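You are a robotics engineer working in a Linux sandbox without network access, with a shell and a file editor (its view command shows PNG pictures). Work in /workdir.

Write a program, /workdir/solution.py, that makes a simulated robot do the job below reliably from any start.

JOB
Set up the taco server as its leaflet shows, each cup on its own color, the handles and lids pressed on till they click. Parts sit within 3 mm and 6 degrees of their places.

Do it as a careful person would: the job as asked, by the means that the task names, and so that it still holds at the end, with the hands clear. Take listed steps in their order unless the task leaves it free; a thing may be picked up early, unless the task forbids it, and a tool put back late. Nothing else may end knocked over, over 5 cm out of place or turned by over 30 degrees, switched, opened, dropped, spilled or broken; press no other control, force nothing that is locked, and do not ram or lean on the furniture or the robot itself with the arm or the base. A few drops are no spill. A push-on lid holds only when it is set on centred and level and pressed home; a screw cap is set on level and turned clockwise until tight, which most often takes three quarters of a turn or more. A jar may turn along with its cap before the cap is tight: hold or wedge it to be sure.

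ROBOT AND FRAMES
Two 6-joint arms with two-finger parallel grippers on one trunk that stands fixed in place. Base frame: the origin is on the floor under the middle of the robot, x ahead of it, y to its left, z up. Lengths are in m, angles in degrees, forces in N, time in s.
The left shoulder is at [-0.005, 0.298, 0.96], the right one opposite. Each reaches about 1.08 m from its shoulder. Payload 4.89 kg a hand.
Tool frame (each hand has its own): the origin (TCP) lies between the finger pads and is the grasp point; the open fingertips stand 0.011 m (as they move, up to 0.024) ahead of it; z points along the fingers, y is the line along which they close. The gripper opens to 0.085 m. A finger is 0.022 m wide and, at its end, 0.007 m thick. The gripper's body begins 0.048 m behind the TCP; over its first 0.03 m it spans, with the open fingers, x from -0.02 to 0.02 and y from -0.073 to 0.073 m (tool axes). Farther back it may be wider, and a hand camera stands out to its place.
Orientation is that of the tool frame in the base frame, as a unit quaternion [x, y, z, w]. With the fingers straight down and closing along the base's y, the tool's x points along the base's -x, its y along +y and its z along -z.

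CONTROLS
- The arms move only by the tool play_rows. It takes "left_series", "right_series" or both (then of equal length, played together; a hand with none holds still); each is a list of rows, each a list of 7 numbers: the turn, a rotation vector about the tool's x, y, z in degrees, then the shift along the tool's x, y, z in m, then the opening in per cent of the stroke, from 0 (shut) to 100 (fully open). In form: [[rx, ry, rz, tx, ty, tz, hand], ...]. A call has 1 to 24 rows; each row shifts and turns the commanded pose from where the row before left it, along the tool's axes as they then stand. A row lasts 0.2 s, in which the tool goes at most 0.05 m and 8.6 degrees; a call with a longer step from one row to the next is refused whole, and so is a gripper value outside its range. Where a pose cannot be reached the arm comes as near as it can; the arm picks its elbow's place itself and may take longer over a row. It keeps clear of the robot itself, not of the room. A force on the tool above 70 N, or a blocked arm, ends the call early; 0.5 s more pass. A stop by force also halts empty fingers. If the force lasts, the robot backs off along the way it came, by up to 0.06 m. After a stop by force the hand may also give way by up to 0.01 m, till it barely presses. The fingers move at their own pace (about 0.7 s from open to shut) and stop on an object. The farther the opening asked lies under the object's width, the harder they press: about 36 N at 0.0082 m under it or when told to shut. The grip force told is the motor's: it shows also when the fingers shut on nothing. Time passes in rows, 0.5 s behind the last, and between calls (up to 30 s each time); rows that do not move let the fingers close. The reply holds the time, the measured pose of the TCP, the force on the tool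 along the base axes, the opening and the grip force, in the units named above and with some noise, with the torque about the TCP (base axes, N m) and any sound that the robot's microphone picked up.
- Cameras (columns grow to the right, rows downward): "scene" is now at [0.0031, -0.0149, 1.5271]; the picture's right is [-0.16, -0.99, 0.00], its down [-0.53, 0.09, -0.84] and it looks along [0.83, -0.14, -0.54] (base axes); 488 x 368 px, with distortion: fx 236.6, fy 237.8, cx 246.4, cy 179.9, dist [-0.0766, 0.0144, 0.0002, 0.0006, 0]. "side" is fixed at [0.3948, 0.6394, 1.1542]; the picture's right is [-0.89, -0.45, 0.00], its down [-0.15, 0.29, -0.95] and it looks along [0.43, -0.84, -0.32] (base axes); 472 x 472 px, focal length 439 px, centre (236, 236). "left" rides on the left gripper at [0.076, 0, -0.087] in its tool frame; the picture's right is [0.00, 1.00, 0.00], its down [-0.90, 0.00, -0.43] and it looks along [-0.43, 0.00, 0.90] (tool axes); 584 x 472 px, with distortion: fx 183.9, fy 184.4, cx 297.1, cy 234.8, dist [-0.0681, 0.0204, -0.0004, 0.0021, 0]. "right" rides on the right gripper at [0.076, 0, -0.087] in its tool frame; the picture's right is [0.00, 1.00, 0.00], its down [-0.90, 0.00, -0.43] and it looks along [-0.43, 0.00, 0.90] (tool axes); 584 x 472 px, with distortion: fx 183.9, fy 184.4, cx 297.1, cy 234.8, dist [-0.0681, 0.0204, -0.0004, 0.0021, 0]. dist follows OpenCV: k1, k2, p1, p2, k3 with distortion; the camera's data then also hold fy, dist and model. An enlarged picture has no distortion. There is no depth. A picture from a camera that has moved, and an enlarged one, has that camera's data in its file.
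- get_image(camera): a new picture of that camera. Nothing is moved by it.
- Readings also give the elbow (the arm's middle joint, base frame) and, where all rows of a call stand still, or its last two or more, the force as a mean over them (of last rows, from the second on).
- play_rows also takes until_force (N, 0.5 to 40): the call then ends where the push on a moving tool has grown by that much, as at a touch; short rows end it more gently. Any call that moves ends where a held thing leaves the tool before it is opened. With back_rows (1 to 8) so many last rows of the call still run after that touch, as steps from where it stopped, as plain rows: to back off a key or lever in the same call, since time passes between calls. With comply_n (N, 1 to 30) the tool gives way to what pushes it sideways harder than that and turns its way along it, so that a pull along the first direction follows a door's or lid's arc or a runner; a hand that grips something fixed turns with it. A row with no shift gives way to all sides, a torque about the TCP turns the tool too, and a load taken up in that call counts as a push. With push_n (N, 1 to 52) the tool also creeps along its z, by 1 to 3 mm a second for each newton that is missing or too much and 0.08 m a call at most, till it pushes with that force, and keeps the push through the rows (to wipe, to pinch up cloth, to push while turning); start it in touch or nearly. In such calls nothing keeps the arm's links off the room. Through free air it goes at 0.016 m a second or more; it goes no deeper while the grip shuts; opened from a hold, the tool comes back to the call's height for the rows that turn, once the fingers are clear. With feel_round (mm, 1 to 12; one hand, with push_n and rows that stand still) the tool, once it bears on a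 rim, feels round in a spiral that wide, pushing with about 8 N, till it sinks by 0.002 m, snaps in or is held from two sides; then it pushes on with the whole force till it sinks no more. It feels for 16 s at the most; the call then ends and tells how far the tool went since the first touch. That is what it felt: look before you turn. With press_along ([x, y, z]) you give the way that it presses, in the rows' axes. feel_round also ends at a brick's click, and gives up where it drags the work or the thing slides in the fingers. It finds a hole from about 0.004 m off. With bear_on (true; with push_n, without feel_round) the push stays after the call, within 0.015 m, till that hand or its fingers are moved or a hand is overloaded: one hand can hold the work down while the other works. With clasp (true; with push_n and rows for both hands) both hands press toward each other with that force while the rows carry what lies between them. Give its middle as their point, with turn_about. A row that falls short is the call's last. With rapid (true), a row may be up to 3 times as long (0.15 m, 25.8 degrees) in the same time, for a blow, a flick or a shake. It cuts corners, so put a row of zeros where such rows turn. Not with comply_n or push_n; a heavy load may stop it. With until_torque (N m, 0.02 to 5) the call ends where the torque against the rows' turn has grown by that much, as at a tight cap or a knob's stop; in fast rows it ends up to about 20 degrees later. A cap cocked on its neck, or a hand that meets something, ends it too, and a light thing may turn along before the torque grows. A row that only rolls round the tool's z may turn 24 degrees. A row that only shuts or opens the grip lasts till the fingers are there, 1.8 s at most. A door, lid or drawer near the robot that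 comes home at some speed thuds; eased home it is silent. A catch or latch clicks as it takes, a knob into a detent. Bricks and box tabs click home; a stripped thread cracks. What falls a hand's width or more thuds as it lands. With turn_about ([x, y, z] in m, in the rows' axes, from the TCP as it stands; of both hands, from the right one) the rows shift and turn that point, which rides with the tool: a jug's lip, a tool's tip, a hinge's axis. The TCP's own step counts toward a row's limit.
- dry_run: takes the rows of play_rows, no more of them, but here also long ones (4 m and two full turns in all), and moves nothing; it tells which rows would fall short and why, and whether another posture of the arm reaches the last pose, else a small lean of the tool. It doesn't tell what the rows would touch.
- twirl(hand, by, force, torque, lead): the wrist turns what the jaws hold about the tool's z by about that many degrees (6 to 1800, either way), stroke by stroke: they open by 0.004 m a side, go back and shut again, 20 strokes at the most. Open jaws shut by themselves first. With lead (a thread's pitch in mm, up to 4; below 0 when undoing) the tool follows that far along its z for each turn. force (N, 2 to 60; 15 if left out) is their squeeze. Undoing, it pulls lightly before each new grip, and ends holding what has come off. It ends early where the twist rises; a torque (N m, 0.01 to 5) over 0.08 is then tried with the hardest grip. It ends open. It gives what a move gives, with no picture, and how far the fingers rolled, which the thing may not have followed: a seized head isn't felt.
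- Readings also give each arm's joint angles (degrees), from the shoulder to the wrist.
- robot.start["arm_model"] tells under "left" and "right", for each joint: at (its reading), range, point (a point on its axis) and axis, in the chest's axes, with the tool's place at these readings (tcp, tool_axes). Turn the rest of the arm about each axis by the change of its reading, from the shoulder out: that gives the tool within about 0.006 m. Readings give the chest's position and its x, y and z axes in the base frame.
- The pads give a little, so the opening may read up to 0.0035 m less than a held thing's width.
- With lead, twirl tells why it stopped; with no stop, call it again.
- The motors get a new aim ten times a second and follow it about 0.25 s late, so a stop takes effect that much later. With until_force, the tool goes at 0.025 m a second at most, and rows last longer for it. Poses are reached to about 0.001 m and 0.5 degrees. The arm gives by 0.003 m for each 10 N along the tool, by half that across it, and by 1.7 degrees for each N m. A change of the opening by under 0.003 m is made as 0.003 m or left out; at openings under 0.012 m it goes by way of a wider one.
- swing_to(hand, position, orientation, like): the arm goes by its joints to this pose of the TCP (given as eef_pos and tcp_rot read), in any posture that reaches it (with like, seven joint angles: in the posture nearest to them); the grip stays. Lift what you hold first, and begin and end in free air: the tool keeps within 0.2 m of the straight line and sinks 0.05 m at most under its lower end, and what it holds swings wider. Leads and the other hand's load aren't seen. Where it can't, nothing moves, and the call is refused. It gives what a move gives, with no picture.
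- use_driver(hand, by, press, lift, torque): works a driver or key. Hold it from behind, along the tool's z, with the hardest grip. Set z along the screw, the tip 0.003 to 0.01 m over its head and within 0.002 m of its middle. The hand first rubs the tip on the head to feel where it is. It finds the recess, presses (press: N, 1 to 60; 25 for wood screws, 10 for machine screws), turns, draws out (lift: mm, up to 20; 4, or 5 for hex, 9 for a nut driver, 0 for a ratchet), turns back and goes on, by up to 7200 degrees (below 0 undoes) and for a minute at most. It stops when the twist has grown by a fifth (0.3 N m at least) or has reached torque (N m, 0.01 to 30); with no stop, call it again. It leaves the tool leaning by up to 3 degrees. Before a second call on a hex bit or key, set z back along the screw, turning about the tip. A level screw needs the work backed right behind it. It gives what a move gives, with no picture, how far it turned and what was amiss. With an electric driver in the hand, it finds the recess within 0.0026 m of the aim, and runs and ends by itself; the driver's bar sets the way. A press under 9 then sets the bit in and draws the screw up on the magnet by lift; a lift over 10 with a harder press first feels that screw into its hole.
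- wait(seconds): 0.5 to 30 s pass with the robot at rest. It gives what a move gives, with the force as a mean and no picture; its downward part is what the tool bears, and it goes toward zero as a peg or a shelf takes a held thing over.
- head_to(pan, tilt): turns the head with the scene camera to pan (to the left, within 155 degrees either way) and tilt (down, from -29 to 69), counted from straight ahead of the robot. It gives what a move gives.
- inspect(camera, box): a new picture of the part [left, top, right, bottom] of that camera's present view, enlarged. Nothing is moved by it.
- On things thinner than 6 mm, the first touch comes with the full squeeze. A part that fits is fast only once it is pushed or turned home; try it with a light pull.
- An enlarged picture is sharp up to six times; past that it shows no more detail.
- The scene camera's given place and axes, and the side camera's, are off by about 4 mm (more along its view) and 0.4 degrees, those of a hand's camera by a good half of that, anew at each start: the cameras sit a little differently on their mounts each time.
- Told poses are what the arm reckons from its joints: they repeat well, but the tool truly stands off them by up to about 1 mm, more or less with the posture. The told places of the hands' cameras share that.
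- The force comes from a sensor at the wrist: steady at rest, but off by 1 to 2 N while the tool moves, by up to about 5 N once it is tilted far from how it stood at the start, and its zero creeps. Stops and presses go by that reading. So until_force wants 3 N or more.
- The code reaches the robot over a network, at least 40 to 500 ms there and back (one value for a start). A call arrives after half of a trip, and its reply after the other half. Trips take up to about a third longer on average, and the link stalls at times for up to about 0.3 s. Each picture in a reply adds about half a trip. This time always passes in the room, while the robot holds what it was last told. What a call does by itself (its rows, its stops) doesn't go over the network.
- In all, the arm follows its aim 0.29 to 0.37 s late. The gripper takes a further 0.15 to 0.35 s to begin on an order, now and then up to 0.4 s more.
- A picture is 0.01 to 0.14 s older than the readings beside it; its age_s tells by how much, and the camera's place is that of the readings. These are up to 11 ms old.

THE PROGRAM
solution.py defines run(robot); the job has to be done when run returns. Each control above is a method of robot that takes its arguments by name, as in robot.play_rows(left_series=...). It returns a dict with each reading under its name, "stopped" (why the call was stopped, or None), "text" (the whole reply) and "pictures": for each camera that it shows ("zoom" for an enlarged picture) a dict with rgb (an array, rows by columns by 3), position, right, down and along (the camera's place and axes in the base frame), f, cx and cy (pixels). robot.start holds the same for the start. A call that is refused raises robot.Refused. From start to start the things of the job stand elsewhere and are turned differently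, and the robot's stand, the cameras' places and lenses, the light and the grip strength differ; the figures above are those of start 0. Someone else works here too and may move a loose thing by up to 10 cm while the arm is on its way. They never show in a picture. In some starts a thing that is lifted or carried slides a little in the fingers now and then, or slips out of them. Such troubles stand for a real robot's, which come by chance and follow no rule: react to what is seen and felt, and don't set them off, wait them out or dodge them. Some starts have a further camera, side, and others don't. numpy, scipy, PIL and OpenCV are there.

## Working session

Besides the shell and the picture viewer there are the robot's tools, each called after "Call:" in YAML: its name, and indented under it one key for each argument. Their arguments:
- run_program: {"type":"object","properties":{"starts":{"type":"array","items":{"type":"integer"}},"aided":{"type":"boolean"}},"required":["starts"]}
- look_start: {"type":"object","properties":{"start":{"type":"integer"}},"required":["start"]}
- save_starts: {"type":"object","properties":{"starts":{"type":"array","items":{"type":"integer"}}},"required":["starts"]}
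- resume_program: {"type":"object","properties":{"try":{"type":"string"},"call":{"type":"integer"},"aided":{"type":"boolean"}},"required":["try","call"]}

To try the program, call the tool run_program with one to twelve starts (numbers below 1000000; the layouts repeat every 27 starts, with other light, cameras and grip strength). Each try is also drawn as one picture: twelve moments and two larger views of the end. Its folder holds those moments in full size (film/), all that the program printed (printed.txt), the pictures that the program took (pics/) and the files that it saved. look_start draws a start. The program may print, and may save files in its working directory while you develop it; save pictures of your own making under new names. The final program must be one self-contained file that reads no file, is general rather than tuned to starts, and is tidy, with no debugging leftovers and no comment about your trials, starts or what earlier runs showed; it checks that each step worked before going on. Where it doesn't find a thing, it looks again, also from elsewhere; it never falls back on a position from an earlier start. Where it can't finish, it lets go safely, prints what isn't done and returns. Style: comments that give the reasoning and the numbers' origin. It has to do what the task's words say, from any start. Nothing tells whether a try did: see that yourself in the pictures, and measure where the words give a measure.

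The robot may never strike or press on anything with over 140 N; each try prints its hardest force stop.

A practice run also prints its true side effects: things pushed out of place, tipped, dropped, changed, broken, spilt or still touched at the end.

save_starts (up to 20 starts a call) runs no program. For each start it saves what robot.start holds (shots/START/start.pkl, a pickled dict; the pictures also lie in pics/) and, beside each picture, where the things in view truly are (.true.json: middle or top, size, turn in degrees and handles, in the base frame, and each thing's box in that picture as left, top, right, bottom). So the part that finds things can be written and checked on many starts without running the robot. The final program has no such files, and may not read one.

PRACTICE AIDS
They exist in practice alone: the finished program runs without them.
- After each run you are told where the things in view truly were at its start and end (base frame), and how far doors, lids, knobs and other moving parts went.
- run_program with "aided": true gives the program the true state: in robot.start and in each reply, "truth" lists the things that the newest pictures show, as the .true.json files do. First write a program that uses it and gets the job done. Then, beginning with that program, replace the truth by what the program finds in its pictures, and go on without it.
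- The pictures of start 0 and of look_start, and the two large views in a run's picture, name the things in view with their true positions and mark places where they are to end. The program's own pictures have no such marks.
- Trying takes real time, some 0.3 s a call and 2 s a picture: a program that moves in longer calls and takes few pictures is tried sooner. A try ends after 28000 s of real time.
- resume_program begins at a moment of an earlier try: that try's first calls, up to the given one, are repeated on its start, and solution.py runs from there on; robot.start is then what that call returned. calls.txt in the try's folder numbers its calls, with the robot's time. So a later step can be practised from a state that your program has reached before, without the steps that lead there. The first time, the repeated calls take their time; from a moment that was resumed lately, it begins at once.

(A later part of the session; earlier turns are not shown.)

```bash
cd /workdir && ls && cat build.py && wc -l src/*.py && cat src/a_head.py src/b_shapes.py
```

```text
E4.pkl
build.py
cam.py
dev_collect.py
exlib.py
lay.py
lib.py
mont.py
pics
runs
shots
solution.py
src
start0
t1.py
t2.py
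viz.py
import glob,sys
s=''.join(open(f).read() for f in sorted(glob.glob('/workdir/src/[a-y]_*.py')))
open('/workdir/lib.py','w').write(s)
if len(sys.argv)>1:
    extra=''.join('\n\n'+open(f).read() for f in sys.argv[1:] if f!='final')
    open('/workdir/solution.py','w').write(s.rstrip()+'\n'+extra)
  128 src/a_head.py
  232 src/b_shapes.py
  251 src/c_vision.py
  212 src/e_arm.py
  211 src/f_room.py
 1034 total
"""Set up the taco server as its leaflet shows.

The leaflet's order is kept: four dividers into the slots, the tie rod through
them, two handles, three cups, three lids, three spoons, three shells.

Every part is known by a wire model of its edges. Parts are found by matching
these models to enlarged pictures and measured by fitting them to the edges:
once before the grasp, once in the hand over their place, and once after the
release. Grasps and routes are chosen against a model of the arms and of all
that was seen on the table. Lengths are in metres and angles in degrees, but the
parts' drawings are in millimetres. A pose is a 4 x 4 matrix.
"""
import itertools
from functools import cached_property

import cv2
import numpy as np
from scipy import ndimage
from scipy.optimize import least_squares
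from scipy.spatial.transform import Rotation

MM = 0.001


class Setback(Exception):
    """A step did not work out; the caller may look again and retry."""


# --------------------------------------------------------------------------
# Poses
# --------------------------------------------------------------------------

X, Y, Z = np.eye(3)
# The tool with its fingers down and its camera on the robot's side.
DOWN = np.diag([-1.0, 1.0, -1.0, 1.0])
inv = np.linalg.inv


def norm(v):
    return np.linalg.norm(v, axis=-1)


def unit(v):
    v = np.asarray(v, float)
    return v / np.maximum(norm(v), 1e-12)[..., None]


def dot(a, b):
    return np.einsum('...i,...i->...', a, b)


def shift(v):
    """The pose (or poses) of a shift by v."""
    v = np.asarray(v, float)
    pose = np.tile(np.eye(4), v.shape[:-1] + (1, 1))
    pose[..., :3, 3] = v
    return pose


def turn(axis, degrees=1.0):
    """The pose (or poses) of a turn by the rotation vector axis * degrees."""
    vector = np.asarray(degrees, float)[..., None] * axis
    pose = shift(np.zeros_like(vector))
    matrix = Rotation.from_rotvec(vector.reshape(-1, 3), degrees=True).as_matrix()
    pose[..., :3, :3] = matrix.reshape(vector.shape + (3,))
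    return pose


def motion(six):
    """A shift and a rotation vector as one pose."""
    return shift(six[..., :3]) @ turn(six[..., 3:])


def six_of(pose):
    """The inverse of motion."""
    return np.r_[pose[:3, 3], Rotation.from_matrix(pose[:3, :3]).as_rotvec(degrees=True)]


def frame(origin, x, y, z):
    pose = shift(origin)
    pose[:3, :3] = np.column_stack([x, y, z])
    return pose


def place_of(pose):
    return pose[..., :3, 3]


def moved_to(pose, place):
    """The same orientation at another place."""
    return shift(place - place_of(pose)) @ pose


def carry(pose, points):
    """Points given in the pose's frame, in the frame that the pose is given in."""
    points = np.asarray(points, float)
    origin = place_of(pose) if points.ndim == 1 else pose[..., None, :3, 3]
    return swing(pose, points) + origin


def swing(pose, vectors):
    return vectors @ np.swapaxes(pose[..., :3, :3], -1, -2)


def heading(v):
    return np.degrees(np.arctan2(v[..., 1], v[..., 0]))


def angle_between(a, b):
    return np.degrees(np.arccos(np.clip(dot(unit(a), unit(b)), -1, 1)))


def turn_onto(a, b):
    """The least turn that takes direction a to direction b."""
    return turn(unit(np.cross(a, b)), angle_between(a, b))


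def lattice(*axes):
    """Every combination of the values given for each axis, one a row."""
    return np.stack(np.meshgrid(*axes, indexing='ij'), -1).reshape(-1, len(axes)).astype(float)


def span(reach, step):
    """Steps from -reach to reach, with zero among them."""
    count = int(reach / step + 1e-6)
    return np.arange(-count, count + 1) * step


# --------------------------------------------------------------------------
# The kit, in millimetres, as measured on the parts
# --------------------------------------------------------------------------

# The base's frame lies in the middle of its top: x runs toward the cups' end,
# y toward the green well.
BASE_HALF = (162, 100)
BASE_THICK = 20
SLOTS_X = (-112, -68, -24, 20)
WELL_X, WELL_DEPTH = 76, 10
WELLS_Y = {'white': -64, 'red': 0, 'green': 64}
SPOON_X, SPOON_DEPTH = 120, 14
HANDLE_X, HANDLE_LEG = 148, 32
ROD_Y, ROD_Z = 69, 26
ROD_SHAFT, ROD_KNOB = 146, 16
CUP_HEIGHT = 38
LID_SKIRT, LID_TOP, LID_KNOB_TOP = 7, 9, 22
SHELL_HEIGHT = 55


class Shape:
    """The wire model of a part.

    Each edge sample has a centre, a tangent and a radius: it stands for one side
    of a tube's outline, or, with radius 0, for a sharp edge. A sharp edge shows
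    if one of its two faces does, or, if it is 'faint', only against the
    background. 'darker' tells on which side of it the picture is darker, if any.
    """

    def __init__(self, name):
        self.name = name
        self.samples = []
        self.patches = []  # (colour, points that have it)
        self.solids = []   # (low corner, high corner) of boxes that fill the part
        self.alike = [np.eye(4)]  # turns that leave the part as it is
        self.round_about = None   # the index of its axis, if it is round

    def edge(self, path, radius=0.0, faces=(0, 0), faint=False, darker=0):
        path = np.asarray(path, float)
        middle = (path[1:] + path[:-1]) / 2
        faces = [np.broadcast_to(face, middle.shape) for face in faces]
        traits = np.broadcast_to([radius * MM, faint, darker], middle.shape)
        self.samples.append(np.hstack([middle * MM, unit(np.diff(path, axis=0)), *faces, traits]))

    def tube(self, path, radius, dark=False):
        for side in (1, -1):
            self.edge(path, side * radius, darker=-side * dark)

    def ring(self, centre, radius, count, axis=Z, hole=False, taper=0.0, **traits):
        """The rim of a round face that looks along axis, or of a hole in such a face."""
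        path = circle(centre, radius, count, axis)
        outward = unit(path[1:] + path[:-1] - 2 * np.asarray(centre))
        self.edge(path, faces=(axis, axis if hole else outward + taper * axis), **traits)

    def block(self, low, high, counts):
        """The twelve edges of a box, with so many samples along each axis."""
        for along in range(3):
            a, b = (along + 1) % 3, (along + 2) % 3
            for side_a, side_b in itertools.product((-1, 1), repeat=2):
                ends = np.array([low, high], float)
                ends[:, a] = (high if side_a > 0 else low)[a]
                ends[:, b] = (high if side_b > 0 else low)[b]
                self.edge(line(*ends, counts[along]),
                          faces=(side_a * np.eye(3)[a], side_b * np.eye(3)[b]))

    def patch(self, colour, points):
        self.patches.append((colour, np.asarray(points, float).reshape(-1, 3) * MM))

    def solid(self, low, high):
        self.solids.append(np.array([low, high], float) * MM)

    @cached_property
    def wire(self):
        return np.vstack(self.samples)

    @cached_property
    def bounds(self):
        corners = np.vstack(self.solids)
        return np.array([corners.min(0), corners.max(0)])

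    @cached_property
    def middle(self):
        return self.bounds.mean(0)

    @cached_property
    def radius(self):
        return norm(self.wire[:, :3] - self.middle).max()


def line(start, end, count):
    return np.linspace(start, end, count + 1)


def circle(centre, radius, count, axis=Z):
    first = np.roll(np.abs(axis), 1) * radius
    return centre + swing(turn(axis, np.linspace(0, 360, count + 1)), first)


def base_shape():
    shape = Shape('base')
    low, high = (-BASE_HALF[0], -BASE_HALF[1], -BASE_THICK), (*BASE_HALF, 0)
    shape.block(low, high, (24, 16, 1))
    shape.solid(low, high)
    for x in SLOTS_X:
        corners = [(x + 3.2, -55, 0), (x + 3.2, 55, 0), (x - 3.2, 55, 0), (x - 3.2, -55, 0)]
        for i, count in enumerate((9, 1, 9, 1)):
            shape.edge(line(corners[i], corners[(i + 1) % 4], count), darker=1)
    for colour in ('red', 'green', 'white'):
        y = WELLS_Y[colour]
        shape.ring((WELL_X, y, 0), 24.5, 16, hole=True)
        shape.ring((SPOON_X, y, 0), 4.3, 8, hole=True, darker=1)
        shape.patch(colour, circle((WELL_X, y, -WELL_DEPTH / 2), 13, 6)[1:])
    for x, y in lattice((-HANDLE_X, HANDLE_X), (-HANDLE_LEG, HANDLE_LEG)):
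        shape.ring((x, y, 0), 4.1, 8, hole=True, darker=1)
    return shape


def divider_shape():
    """The origin lies where the plate stands on the base; the hole is at +y."""
    shape = Shape('divider')
    shape.block((-3, -78, 0), (3, 78, 42), (3, 20, 8))
    shape.solid((-3, -78, 0), (3, 78, 42))
    shape.solid((-3, -55, -10), (3, 55, 0))
    for side in (1, -1):
        shape.ring((3 * side, ROD_Y, ROD_Z), 3.8, 10, side * X, hole=True)
    shape.patch('wood', [(0, y, 41) for y in (0, 72, -72, 25, -25, 50, -50)])
    return shape


def rod_shape():
    """The origin lies where the shaft leaves the knob; the tip points along -x."""
    shape = Shape('tie rod')
    shape.round_about = 0
    shape.tube(line((3 - ROD_SHAFT, 0, 0), (-6, 0, 0), 22), 3)
    shape.tube(line((1, 0, 0), (ROD_KNOB - 1, 0, 0), 6), 8, dark=True)
    shape.ring((ROD_KNOB, 0, 0), 7.7, 20, X, faint=True)
    shape.ring((0, 0, 0), 7.9, 20, -X, faint=True)
    shape.solid((-ROD_SHAFT, -3, -3), (0, 3, 3))
    shape.solid((0, -8, -8), (ROD_KNOB, 8, 8))
    shape.patch('black', [(9, 0, 0), (9, 4, 0), (9, -4, 0), (13, 0, 0), (5, 0, 0)])
    return shape


def handle_shape():
    """The origin lies between the collars' undersides; the bar runs along y."""
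    shape = Shape('handle')
    shape.alike.append(turn(Z, 180))
    shape.tube(line((0, -20, 35), (0, 20, 35), 8), 4.8, dark=True)
    shape.solid((-5, -34, 30), (5, 34, 40))
    shape.patch('black', (0, 0, 35))
    bend = np.radians(np.linspace(0, 90, 5))
    for side in (1, -1):
        y = side * HANDLE_LEG
        shape.tube(line((0, y, 6), (0, y, 23), 4), 4.8, dark=True)
        shape.tube(np.c_[0 * bend, side * (20 + 12 * np.cos(bend)), 23 + 12 * np.sin(bend)],
                   4.8, dark=True)
        shape.tube(line((0, y, -10), (0, y, -2), 2), 4)
        shape.ring((0, y, 0), 7.5, 12, -Z, faint=True)
        shape.solid((-5, y - 5, 3), (5, y + 5, 35))
        shape.solid((-7, y - 7, 0), (7, y + 7, 3))
        shape.solid((-4, y - 4, -11.5), (4, y + 4, 0))
        shape.patch('black', [(0, y, 4), (0, y, 18), (0, side * 28, 31), (0, side * 15, 35)])
    return shape


def cup_shape(colour):
    shape = Shape(colour + ' cup')
    shape.round_about = 2
    shape.ring((0, 0, CUP_HEIGHT), 27, 36)
    shape.ring((0, 0, CUP_HEIGHT), 24, 18, hole=True)
    shape.ring((0, 0, 1), 23.6, 28, -Z, taper=0.2)
    shape.tube(line((0, 0, 28), (0, 0, 37), 2), 27)
    shape.solid((-24, -24, 0), (24, 24, CUP_HEIGHT))
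    shape.patch(colour, [(0, 0, 35), *circle((0, 0, 36), 19, 8)[1:]])
    return shape


def lid_shape():
    shape = Shape('lid')
    shape.round_about = 2
    shape.ring((0, 0, LID_TOP), 29, 32, faint=True)
    shape.ring((0, 0, 0), 29, 32, -Z, faint=True)
    shape.ring((0, 0, LID_KNOB_TOP), 8.3, 20, faint=True, darker=1)
    shape.ring((0, 0, LID_TOP), 8.5, 20, -Z, faint=True, darker=-1)
    shape.tube(line((0, 0, LID_TOP + 1), (0, 0, LID_KNOB_TOP - 1), 3), 8.5, dark=True)
    shape.solid((-25, -25, 0), (25, 25, LID_TOP))
    shape.solid((-8, -8, LID_TOP), (8, 8, LID_KNOB_TOP))
    shape.patch('black', [(0, 0, 16), *circle((0, 0, 16), 5, 4)[1:]])
    return shape


def spoon_shape():
    """The origin lies at the stem's end; the bowl is hollow toward -y."""
    shape = Shape('spoon')
    shape.tube(line((0, 0, 2), (0, 0, 60), 14), 4)
    shape.ring((0, 0, 0.5), 3.7, 8, -Z, faint=True)
    around = np.radians(np.linspace(-60, 240, 25))
    shape.edge(np.c_[11 * np.cos(around), 0 * around, 78 + 15 * np.sin(around)])
    shape.solid((-4, -4, 0), (4, 4, 64))
    shape.solid((-11, -3, 64), (11, 3, 93))
    shape.patch('wood', [(0, 0, 78), (7, 0, 78), (-7, 0, 78), (0, 0, 88), (0, 0, 55), (0, 0, 30)])
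    return shape


def shell_rim(count):
    """A disc of radius 61, folded round a radius of 11 till its walls lean out by 6 degrees."""
    around = np.linspace(0, 2 * np.pi, count + 1)
    across = 60 * np.sin(around)
    bend = np.minimum(np.abs(across) / 11, np.radians(84))
    wall = np.abs(across) - 11 * bend
    return np.c_[np.sign(across) * (11 * np.sin(bend) + wall * np.cos(bend)), 60 * np.cos(around),
                 1 + 11 * (1 - np.cos(bend)) + wall * np.sin(bend)]


def shell_shape():
    """The origin lies under the middle of the fold, which runs along y."""
    shape = Shape('shell')
    shape.alike.append(turn(Z, 180))
    shape.tube(shell_rim(64), 1)
    shape.solid((-12, -60, 0), (12, 60, 25))
    shape.solid((-16, -45, 25), (16, 45, 44))
    shape.solid((-17, -25, 44), (17, 25, SHELL_HEIGHT))
    shape.patch('corn', [(0, 0, 25), (0, 50, 10), (0, -50, 10), (11, 0, 42), (-11, 0, 42),
                         (0, 28, 20), (0, -28, 20)])
    return shape


BASE, DIVIDER, ROD, HANDLE = base_shape(), divider_shape(), rod_shape(), handle_shape()
LID, SPOON, SHELL = lid_shape(), spoon_shape(), shell_shape()
CUPS = {colour: cup_shape(colour) for colour in WELLS_Y}
```

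```bash
cd /workdir && cat src/c_vision.py
```

```text
# --------------------------------------------------------------------------
# Pictures, and fitting wire models to them
# --------------------------------------------------------------------------

def camera_pose(picture):
    pose = frame(picture['position'], picture['right'], picture['down'], picture['along'])
    return motion(six_of(pose))


def behind_boxes(eye, points, pose, boxes, margin=0.0):
    """Which points are hidden from the eye by boxes given in the pose's frame?"""
    back = inv(pose)
    eye = carry(back, eye)
    rays = (carry(back, points) - eye)[:, None] + 1e-12
    boxes = np.asarray(boxes)
    near, far = (boxes[:, 0] - margin - eye) / rays, (boxes[:, 1] + margin - eye) / rays
    enter, leave = np.minimum(near, far).max(-1), np.maximum(near, far).min(-1)
    return ((enter < leave) & (enter < 1) & (leave > 0)).any(-1)


class View:
    """An enlarged picture (it has no distortion) and its camera's pose."""

    DIRECTIONS = 16

    def __init__(self, picture, pose, screens=()):
        self.rgb = np.asarray(picture['rgb'], np.float32)
        self.f = picture['f']
        # Array indices count from the first pixel's middle, cx and cy from its corner.
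        self.centre = np.array([picture['cx'], picture['cy']]) - 0.5
        self.size = np.array(self.rgb.shape[1::-1])
        self.pose = pose
        self.screens = list(screens)  # (pose, boxes) of the robot's own parts

    @property
    def eye(self):
        return place_of(self.pose)

    def pixels(self, points):
        return self.flatten(carry(inv(self.pose), points))

    def flatten(self, local):
        return self.centre + self.f * local[..., :2] / np.maximum(local[..., 2:], 1e-6)

    def contains(self, pixels):
        return ((pixels > 2) & (pixels < self.size - 3)).all(-1)

    def index(self, pixels):
        whole = np.rint(np.clip(pixels, 0, self.size - 1)).astype(int)
        return whole[..., 1], whole[..., 0]

    def hides(self, points, screens=()):
        hidden = np.zeros(len(points), bool)
        for pose, boxes in self.screens:
            hidden |= behind_boxes(self.eye, points, pose, boxes, 1 * MM)
        for pose, boxes in screens:
            hidden |= behind_boxes(self.eye, points, pose, boxes, -0.5 * MM)
        return hidden

    @cached_property
    def clear(self):
        """The pixels that the robot does not cover."""
        mask = np.ones(self.rgb.shape[:2], np.uint8)
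        for pose, boxes in self.screens:
            for low, high in boxes:
                local = carry(inv(self.pose) @ pose, lattice(*zip(low - MM, high + MM)))
                if local[:, 2].max() > 0.01:
                    local[:, 2] = np.maximum(local[:, 2], 0.01)
                    cv2.fillConvexPoly(mask, cv2.convexHull(self.flatten(local).astype(np.int32)), 0)
        return mask > 0

    def shows(self, pixels):
        return self.contains(pixels) & self.clear[self.index(pixels)]

    @cached_property
    def slopes(self):
        """The colour gradient across and down the picture, in levels a pixel."""
        smooth = cv2.GaussianBlur(self.rgb, (0, 0), 0.7)
        return [cv2.Sobel(smooth, cv2.CV_32F, *order) / 8 for order in ((1, 0), (0, 1))]

    @cached_property
    def least_edge(self):
        """The gradient that stands out from this picture's grain and from the wood's figure."""
        grain = np.median(np.hypot(*map(norm, self.slopes))[::3, ::3])
        return max(2.2 * grain, 0.03 * np.median(self.rgb[::3, ::3].max(-1)))

    @cached_property
    def edge_distance(self):
        """For each direction of the gradient, every pixel's distance from such an edge."""
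        across, down = self.slopes
        edges = cv2.Canny((16 * across).astype(np.int16), (16 * down).astype(np.int16),
                          10 * self.least_edge, 18 * self.least_edge, L2gradient=True) > 0
        angle = 0.5 * np.arctan2(2 * dot(across, down), dot(across, across) - dot(down, down))
        angle += np.pi * (across.sum(-1) * np.cos(angle) + down.sum(-1) * np.sin(angle) < 0)
        sector = 2 * np.pi / self.DIRECTIONS
        maps = []
        for k in range(self.DIRECTIONS):
            others = np.ones(edges.shape, np.uint8)
            others[edges] = np.cos(angle[edges] - k * sector) < np.cos(sector)
            maps.append(cv2.distanceTransform(others, cv2.DIST_L2, 3).clip(0, 255).astype(np.uint8))
        return np.array(maps)

    @cached_property
    def colours(self):
        """Masks of the kit's colours, wide enough to hold under any cast of the light."""
        red, green, blue = cv2.GaussianBlur(self.rgb, (0, 0), 1.0).transpose(2, 0, 1) + 4
        value = np.maximum(np.maximum(red, green), blue)
        warmth = (red - blue) / (red + blue)
        table = (warmth < -0.09) & (blue > green) & (green > red)
        level = np.median(value[table]) if table.mean() > 0.03 else np.median(value)
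        return {
            'table': table & (value > 0.45 * level),
            'black': (value < 0.75 * level) & (np.abs(warmth) < 0.2),
            'white': (red > 0.7 * level) & (np.abs(warmth) < 0.13),
            'red': (red > 1.6 * green) & (green - blue < 0.3 * (red - green)),
            'green': (green > 0.95 * red) & (green > 1.25 * blue),
            'wood': (warmth > 0.04) & (green > 0.62 * red) & (green > blue) & (green < 1.05 * red),
            'corn': (warmth > 0.2) & (green > 0.55 * red) & (green - blue > 0.7 * (red - green)),
        }

    def edges_near(self, pixels, normals, darker, reach):
        """Search along each normal. Gives the offsets of edges, and how sure each is (0 to 1)."""
        steps = np.arange(-reach - 1, reach + 2)
        grid = (pixels[:, None] + steps[:, None] * normals[:, None]).astype(np.float32)
        across, down = [cv2.remap(slope, grid, None, cv2.INTER_CUBIC) for slope in self.slopes]
        cos, sin = normals.T[..., None, None]
        along = across * cos + down * sin
        strength, askew = norm(along), norm(down * cos - across * sin)
        # Sharpening leaves weak echoes beside a strong edge.
        rival = ndimage.maximum_filter1d(strength, 7, axis=1) + 1e-6
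        sure = strength ** 4 / (strength ** 4 + self.least_edge ** 4)
        sure *= np.minimum(2 * strength / rival, 1) ** 2 * (askew < 0.6 * strength)
        sure *= along.sum(-1) * darker[:, None] <= 0
        before, here, after = strength[:, :-2], strength[:, 1:-1], strength[:, 2:]
        peak = (here > before) & (here >= after)
        between = 0.5 * (after - before) / np.maximum(2 * here - before - after, 1e-6)
        return steps[1:-1] + between * peak, sure[:, 1:-1] * peak


def outline(wire, local):
    """A wire model as a camera sees it, for its pose (or poses) in the camera's frame.

    Gives the edge points, the normals of the planes through the eye that touch
    the part there, and whether each sample faces the camera.
    """
    centre, tangent = carry(local, wire[:, :3]), swing(local, wire[:, 3:6])
    side = np.cross(tangent, unit(centre))
    first, second = [dot(swing(local, wire[:, i:i + 3]), centre) <= 0 for i in (6, 9)]
    facing = (first | second) & ~(first & second & (wire[:, 13] > 0)) & (norm(side) > 0.3)
    side = unit(side)
    return centre + wire[:, 12:13] * side, side, facing


class Trace:
    """The edges that one view shows near a wire model at a given pose."""

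    def __init__(self, shape, pose, view, reach, screens=()):
        local = inv(view.pose) @ pose
        points, side, shown = outline(shape.wire, local)
        pixels = view.flatten(points)
        shown &= view.contains(pixels)
        world = carry(view.pose, points)
        # The boxes are square where the part is round: only their cores hide its own edges.
        cores = [box.mean(0) + (box - box.mean(0)) * 0.68 for box in shape.solids]
        shown &= ~view.hides(world, screens) & ~behind_boxes(view.eye, world, pose, cores)
        self.view, self.shown = view, shown
        self.points = carry(inv(local), points[shown])
        self.pixels, self.normals = pixels[shown], unit(side[shown, :2])
        self.scale = view.f / max(carry(local, shape.middle)[2], 0.05)  # pixels a metre
        self.offsets = self.sure = np.zeros((0, 1))
        if shown.any():
            self.offsets, self.sure = view.edges_near(
                self.pixels, self.normals, shape.wire[shown, 14], int(reach * self.scale) + 3)

    def displacement(self, pose):
        """How far each sample moves along its normal, in pixels, with the part at pose."""
        return dot(self.view.pixels(carry(pose, self.points)) - self.pixels, self.normals)

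    def pull(self, now, blur):
        """The edge that draws each sample, its weight, and how well the sample sits on it.

        An edge counts less the farther off it lies; blur (m) sets how fast.
        """
        spread = max(blur * self.scale, 0.8)
        votes = self.sure * np.exp(-0.5 * ((self.offsets - now[:, None]) / spread) ** 2)
        total = votes.sum(1)
        goal = (votes * self.offsets).sum(1) / np.maximum(total, 1e-9)
        return goal, np.sqrt(total / (total + 0.25)) / spread, votes.max(1)


class Fit:
    """A wire model's pose, fitted to the edges in some views.

    slack holds six tolerances (three shifts, three turns) about the expected pose,
    along the given axes; a tiny one keeps that motion out of the fit. The edges
    draw the model first from afar (reach), then only from close by.
    """

    FINE = 0.4 * MM

    def __init__(self, shape, pose, views, slack, axes=None, reach=3 * MM, screens=(),
                 expected=None):
        expected = pose if expected is None else expected
        pivot = shift(carry(expected, shape.middle)) if axes is None else axes
        rest, slack = inv(pivot) @ expected, np.asarray(slack, float)
        six = six_of(inv(pivot) @ pose @ inv(rest))
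        probes = np.vstack([np.zeros(6), np.diag([1e-5] * 3 + [1e-2] * 3)])
        for blur in [*np.geomspace(reach, self.FINE, 4), self.FINE]:
            traces = [Trace(shape, pose, view, 2.5 * blur, screens) for view in views]
            for _ in range(4):
                # Neighbouring samples err alike, so the expectation weighs three times.
                rows, gaps = [np.diag(3 / slack)], [-3 * six / slack]
                poses = pivot @ motion(six + probes) @ rest
                for trace in traces:
                    moved = trace.displacement(poses)
                    goal, weight, _ = trace.pull(moved[0], blur)
                    rows.append((moved[1:] - moved[0]).T / probes.sum(0) * weight[:, None])
                    gaps.append((goal - moved[0]) * weight)
                six = six + np.linalg.lstsq(np.vstack(rows), np.concatenate(gaps), rcond=None)[0]
            pose = pivot @ motion(six) @ rest
        self.shape, self.pose, self.traces = shape, pose, traces
        self.hits = [trace.pull(trace.displacement(pose), 1.5 * self.FINE)[2] for trace in traces]
        self.seen = sum(map(len, self.hits))
        # The share of the visible samples that lie on an edge; a handful proves nothing.
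        self.score = sum(map(np.sum, self.hits)) / max(self.seen, 20)


def mount_error(views, base):
    """How a hand's camera truly sits, from its views of the base in several postures.

    Only the true mount puts the base at one and the same place in all of them.
    Gives the correction to the camera's told pose, and the base's pose.
    """
    fits = [Fit(BASE, base, [view], [0.01] * 3 + [2] * 3, reach=5 * MM) for view in views]
    fits = [fit for fit in fits if fit.score > 0.5]
    if len(fits) < len(views) - 1:
        raise Setback('the base is not clear in the pictures')
    pulls = [fit.traces[0].pull(fit.traces[0].displacement(fit.pose), Fit.FINE) for fit in fits]

    def misfit(values):
        error, pose = motion(values[:6]), base @ motion(values[6:])
        gaps = [values[:6] / ([3 * MM] * 3 + [0.3] * 3), pose[2, :2] / 2e-4]
        for fit, (goal, weight, _) in zip(fits, pulls):
            told = fit.traces[0].view.pose
            gaps.append((fit.traces[0].displacement(told @ inv(told @ error) @ pose) - goal) * weight / 3)
        return np.concatenate(gaps)

    values = least_squares(misfit, np.zeros(12), x_scale=([MM] * 3 + [0.2] * 3) * 2).x
    return motion(values[:6]), base @ motion(values[6:])
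```

```bash
cd /workdir && cat src/e_arm.py
```

```text
# --------------------------------------------------------------------------
# The robot
# --------------------------------------------------------------------------

STROKE = 85.3 * MM
PAD_HALF_WIDTH = 11 * MM
ROW_SHIFT, ROW_TURN, ROWS_A_CALL = 0.04, 8.0, 24  # a little under what play_rows allows


def tip_ahead(opening):
    """How far the fingertips stand ahead of the TCP: they swing on links 57 mm long."""
    return np.sqrt(0.057 ** 2 - (opening / 2 - 0.006) ** 2) - 0.0325


def hand_boxes(opening):
    """Boxes round the gripper in the tool's frame, as measured in pictures of it."""
    tip, half = tip_ahead(opening) / MM, opening / 2 / MM
    boxes = [((-19, -48 - 0.7 * half, tip - 75), (19, 48 + 0.7 * half, tip - 60)),  # links
             ((-20, -64 - 0.3 * half, -100), (20, 64 + 0.3 * half, tip - 75)),
             ((-38, -38, -220), (38, 38, -90)),    # body
             ((-56, -17, -126), (-30, 17, -80)),   # the box on its back
             ((84, -17, -125), (100, 17, -82)),    # camera
             ((38, -17, -125), (84, 17, -91))]
    for side in (1, -1):
        for wide, inner, outer, back, front in ((11, 0, 6.5, 38, 0),      # pad
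                                                (7.5, 6.5, 13.5, 45, 7),  # its carrier
                                                (14, 0, 32, 60, 42)):     # knuckle
            low, high = sorted((side * (half + inner), side * (half + outer)))
            boxes.append(((-wide, low, tip - back), (wide, high, tip - front)))
    return np.array(boxes) * MM


def between(start, end, step=ROW_SHIFT, long_way=False):
    """Poses from start (left out) to end, at most one row apart.

    The turn about the vertical is made on its own, so that what is held stays upright.
    """
    change = end[:3, :3] @ start[:3, :3].T
    yaw = np.degrees(np.arctan2(change[1, 0] - change[0, 1], change[0, 0] + change[1, 1]))
    rest = six_of(turn(Z, -yaw) @ end @ inv(start))[3:]
    yaw -= long_way * np.copysign(360, yaw)
    way = place_of(end) - place_of(start)
    count = int(max(norm(way) / step, np.hypot(yaw, norm(rest)) / ROW_TURN)) + 1
    share = np.arange(1, count + 1) / count
    return moved_to(turn(Z, yaw * share) @ turn(rest, share) @ start,
                    place_of(start) + share[:, None] * way)


class Camera:
    """A camera's lens and place, so as to ask for the enlarged picture of some points."""

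    SHARPEST = 6  # an enlarged picture gains no detail past this

    def __init__(self, rig, name, picture, carrier=lambda: np.eye(4)):
        self.rig, self.name, self.lens, self.carrier = rig, name, picture, carrier
        self.size = np.array(picture['rgb'].shape[1::-1])
        self.mount = inv(carrier()) @ camera_pose(picture)
        self.error = np.eye(4)  # from its told pose to its true one

    def view(self, points):
        lens = self.lens
        local = carry(inv(self.carrier() @ self.mount @ self.error), points)
        flat = np.clip(local[:, :2] / np.maximum(local[:, 2:], 0.01), -2, 2)
        k1, k2 = lens.get('dist', (0, 0))[:2]
        square = dot(flat, flat)[:, None]
        pixels = (lens['cx'], lens['cy']) + lens['f'] * flat * (1 + square * (k1 + k2 * square))
        low, high = np.clip([pixels.min(0), pixels.max(0)], 0, self.size)
        half = max(((high - low) / self.size).max(), 1 / self.SHARPEST) * self.size / 2
        middle = np.clip((low + high) / 2, half, self.size - half)
        box = [int(round(v)) for v in (*(middle - half), *(middle + half))]
        picture = self.rig.robot.inspect(camera=self.name, box=box)['pictures']['zoom']
        return View(picture, camera_pose(picture) @ self.error, self.rig.screens())


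class Arm:
    """One arm with its gripper and its camera."""

    LEAST_ELBOW = 9    # nearer to full stretch the arm follows its rows badly
    WRIST_RANGE = 171  # its stop is at 175

    def __init__(self, rig, side):
        self.rig, self.side = rig, side
        model = rig.robot.start['arm_model'][side]
        joints = np.array(model['point']) + rig.readings['chest position']
        across, tool = unit(model['axis'][1]), unit(model['axis'][6])
        self.root = joints[0]
        self.upper = norm(np.cross(joints[3] - joints[1], across))
        self.fore = norm(np.cross(joints[4] - joints[3], across))
        # The upper arm, the forearm and the hand each swing in a plane of their own.
        self.planes = (joints[[1, 3, 5]] - self.root) @ across
        to_tcp = np.array(model['tcp']) - model['point'][5]
        self.wrist_link, self.hand_length = norm(np.cross(to_tcp, tool)), abs(to_tcp @ tool)
        self.opening = self.width  # as last asked for
        self.camera = Camera(rig, side, rig.robot.start['pictures'][side], lambda: self.pose)
        self.calibrated = False

    def reading(self, name):
        return self.rig.readings[f'{self.side}_{name}']

    @property
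    def pose(self):
        pose = shift(self.reading('eef_pos'))
        pose[:3, :3] = Rotation.from_quat(self.reading('tcp_rot')).as_matrix()
        return pose

    @property
    def width(self):
        return self.reading('width')

    def posture(self, poses):
        """The arm, elbow up, for tool poses: its links, its wrist's roll, and if it gets there.

        A link is a capsule: two ends and a radius.
        """
        tcp, along = place_of(poses), poses[..., :3, 2]
        hand = tcp - self.hand_length * along
        away = hand - self.root
        distance = np.maximum(norm(away[..., :2]), 0.15)
        bearing = np.radians(heading(away)) - np.arcsin(self.planes[2] / distance)
        out = np.stack([np.cos(bearing), np.sin(bearing), 0 * bearing], -1)
        across = np.cross(Z, out)
        link = unit(np.cross(along, across))
        middle = hand - self.wrist_link * link
        wrist = middle + (self.planes[1] - self.planes[2]) * across
        far, high = dot(wrist - self.root, out), (wrist - self.root)[..., 2]
        stretch = np.hypot(far, high)
        bend = (stretch ** 2 - self.upper ** 2 - self.fore ** 2) / (2 * self.upper * self.fore)
        rise = np.arctan2(high, far) + np.arccos(np.clip(
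            (stretch ** 2 + self.upper ** 2 - self.fore ** 2) / (2 * stretch * self.upper), -1, 1))
        upper = self.upper * (np.cos(rise)[..., None] * out + np.sin(rise)[..., None] * Z)
        shoulder = self.root + self.planes[0] * across
        elbow = self.root + self.planes[1] * across + upper
        back = -poses[..., :3, 0]
        roll = np.degrees(np.arctan2(dot(np.cross(link, back), along), dot(link, back)))
        reached = ((bend < np.cos(np.radians(self.LEAST_ELBOW))) & (far > 0.2)
                   & (np.abs(roll) < self.WRIST_RANGE) & (np.abs(dot(along, across)) < 0.9))
        links = [(shoulder, shoulder + upper, 0.07), (shoulder + upper, elbow, 0.07),
                 (elbow, wrist, 0.05), (wrist + 0.02 * unit(wrist - middle), middle, 0.045),
                 (middle - 0.02 * link, hand, 0.045), (hand - 0.02 * along, tcp - 0.17 * along, 0.04)]
        return links, roll, reached

    def spheres(self, poses):
        """Centres and radii of spheres that cover the arm from its elbow on."""
        links = self.posture(poses)[0][1:]
        centres = [a + share * (b - a) for a, b, _ in links for share in (0, 0.25, 0.5, 0.75, 1)]
        return np.stack(centres, -2), np.repeat([link[2] for link in links], 5)

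    def screens(self):
        """The arm as boxes that hide things from the cameras."""
        screens = [(self.pose, hand_boxes(self.width))]
        for a, b, radius in self.posture(self.pose)[0]:
            box = np.array([[-radius] * 3, [radius, radius, norm(b - a) + radius]])
            screens.append((shift(a) @ turn_onto(Z + 1e-6 * X, b - a), [box]))
        return screens

    def play(self, steps, **options):
        """Play steps of six numbers (shift, turn). Gives the reason of a stop, if any."""
        hand = float(np.clip(100 * self.opening / STROKE, 0, 100))
        rows = [[*map(float, step[3:]), *map(float, step[:3]), hand] for step in steps]
        for first in range(0, len(rows), ROWS_A_CALL):
            series = {f'{self.side}_series': rows[first:first + ROWS_A_CALL]}
            stopped = self.rig.note(self.rig.robot.play_rows(**series, **options))
            if stopped:
                return stopped
        return None

    def follow(self, poses, settle=1, **options):
        path = [self.pose, *poses]
        steps = [six_of(inv(a) @ b) for a, b in zip(path, path[1:])]
        return self.play(steps + [np.zeros(6)] * settle, **options)

    def move(self, pose, step=0.02, **options):
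        return self.follow(between(self.pose, pose, step), **options)

    def nudge(self, way, step=0.02, **options):
        return self.move(shift(way) @ self.pose, step, **options)

    def jaws(self, opening):
        self.opening = opening
        return self.play([np.zeros(6)])


class Rig:
    """The robot with its newest readings."""

    def __init__(self, robot):
        self.robot = robot
        self.readings = dict(robot.start)
        self.sounds = []
        self.arms = [Arm(self, 'right'), Arm(self, 'left')]
        self.head = Camera(self, 'scene', robot.start['pictures']['scene'])

    def note(self, reply):
        self.readings.update(reply)
        if reply.get('heard'):
            self.sounds.append(str(reply['heard']))
        return reply.get('stopped')

    def screens(self):
        return [screen for arm in self.arms for screen in arm.screens()]

    def other(self, arm):
        return self.arms[arm is self.arms[0]]

    def face(self, point):
        """Turn the head to a point."""
        way = point - place_of(self.head.mount)
        tilt = np.clip(90 - angle_between(way, -Z), 0, 68)
        self.note(self.robot.head_to(pan=float(heading(way)), tilt=float(tilt)))
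        self.head.mount = camera_pose(self.robot.get_image(camera='scene')['pictures']['scene'])
```

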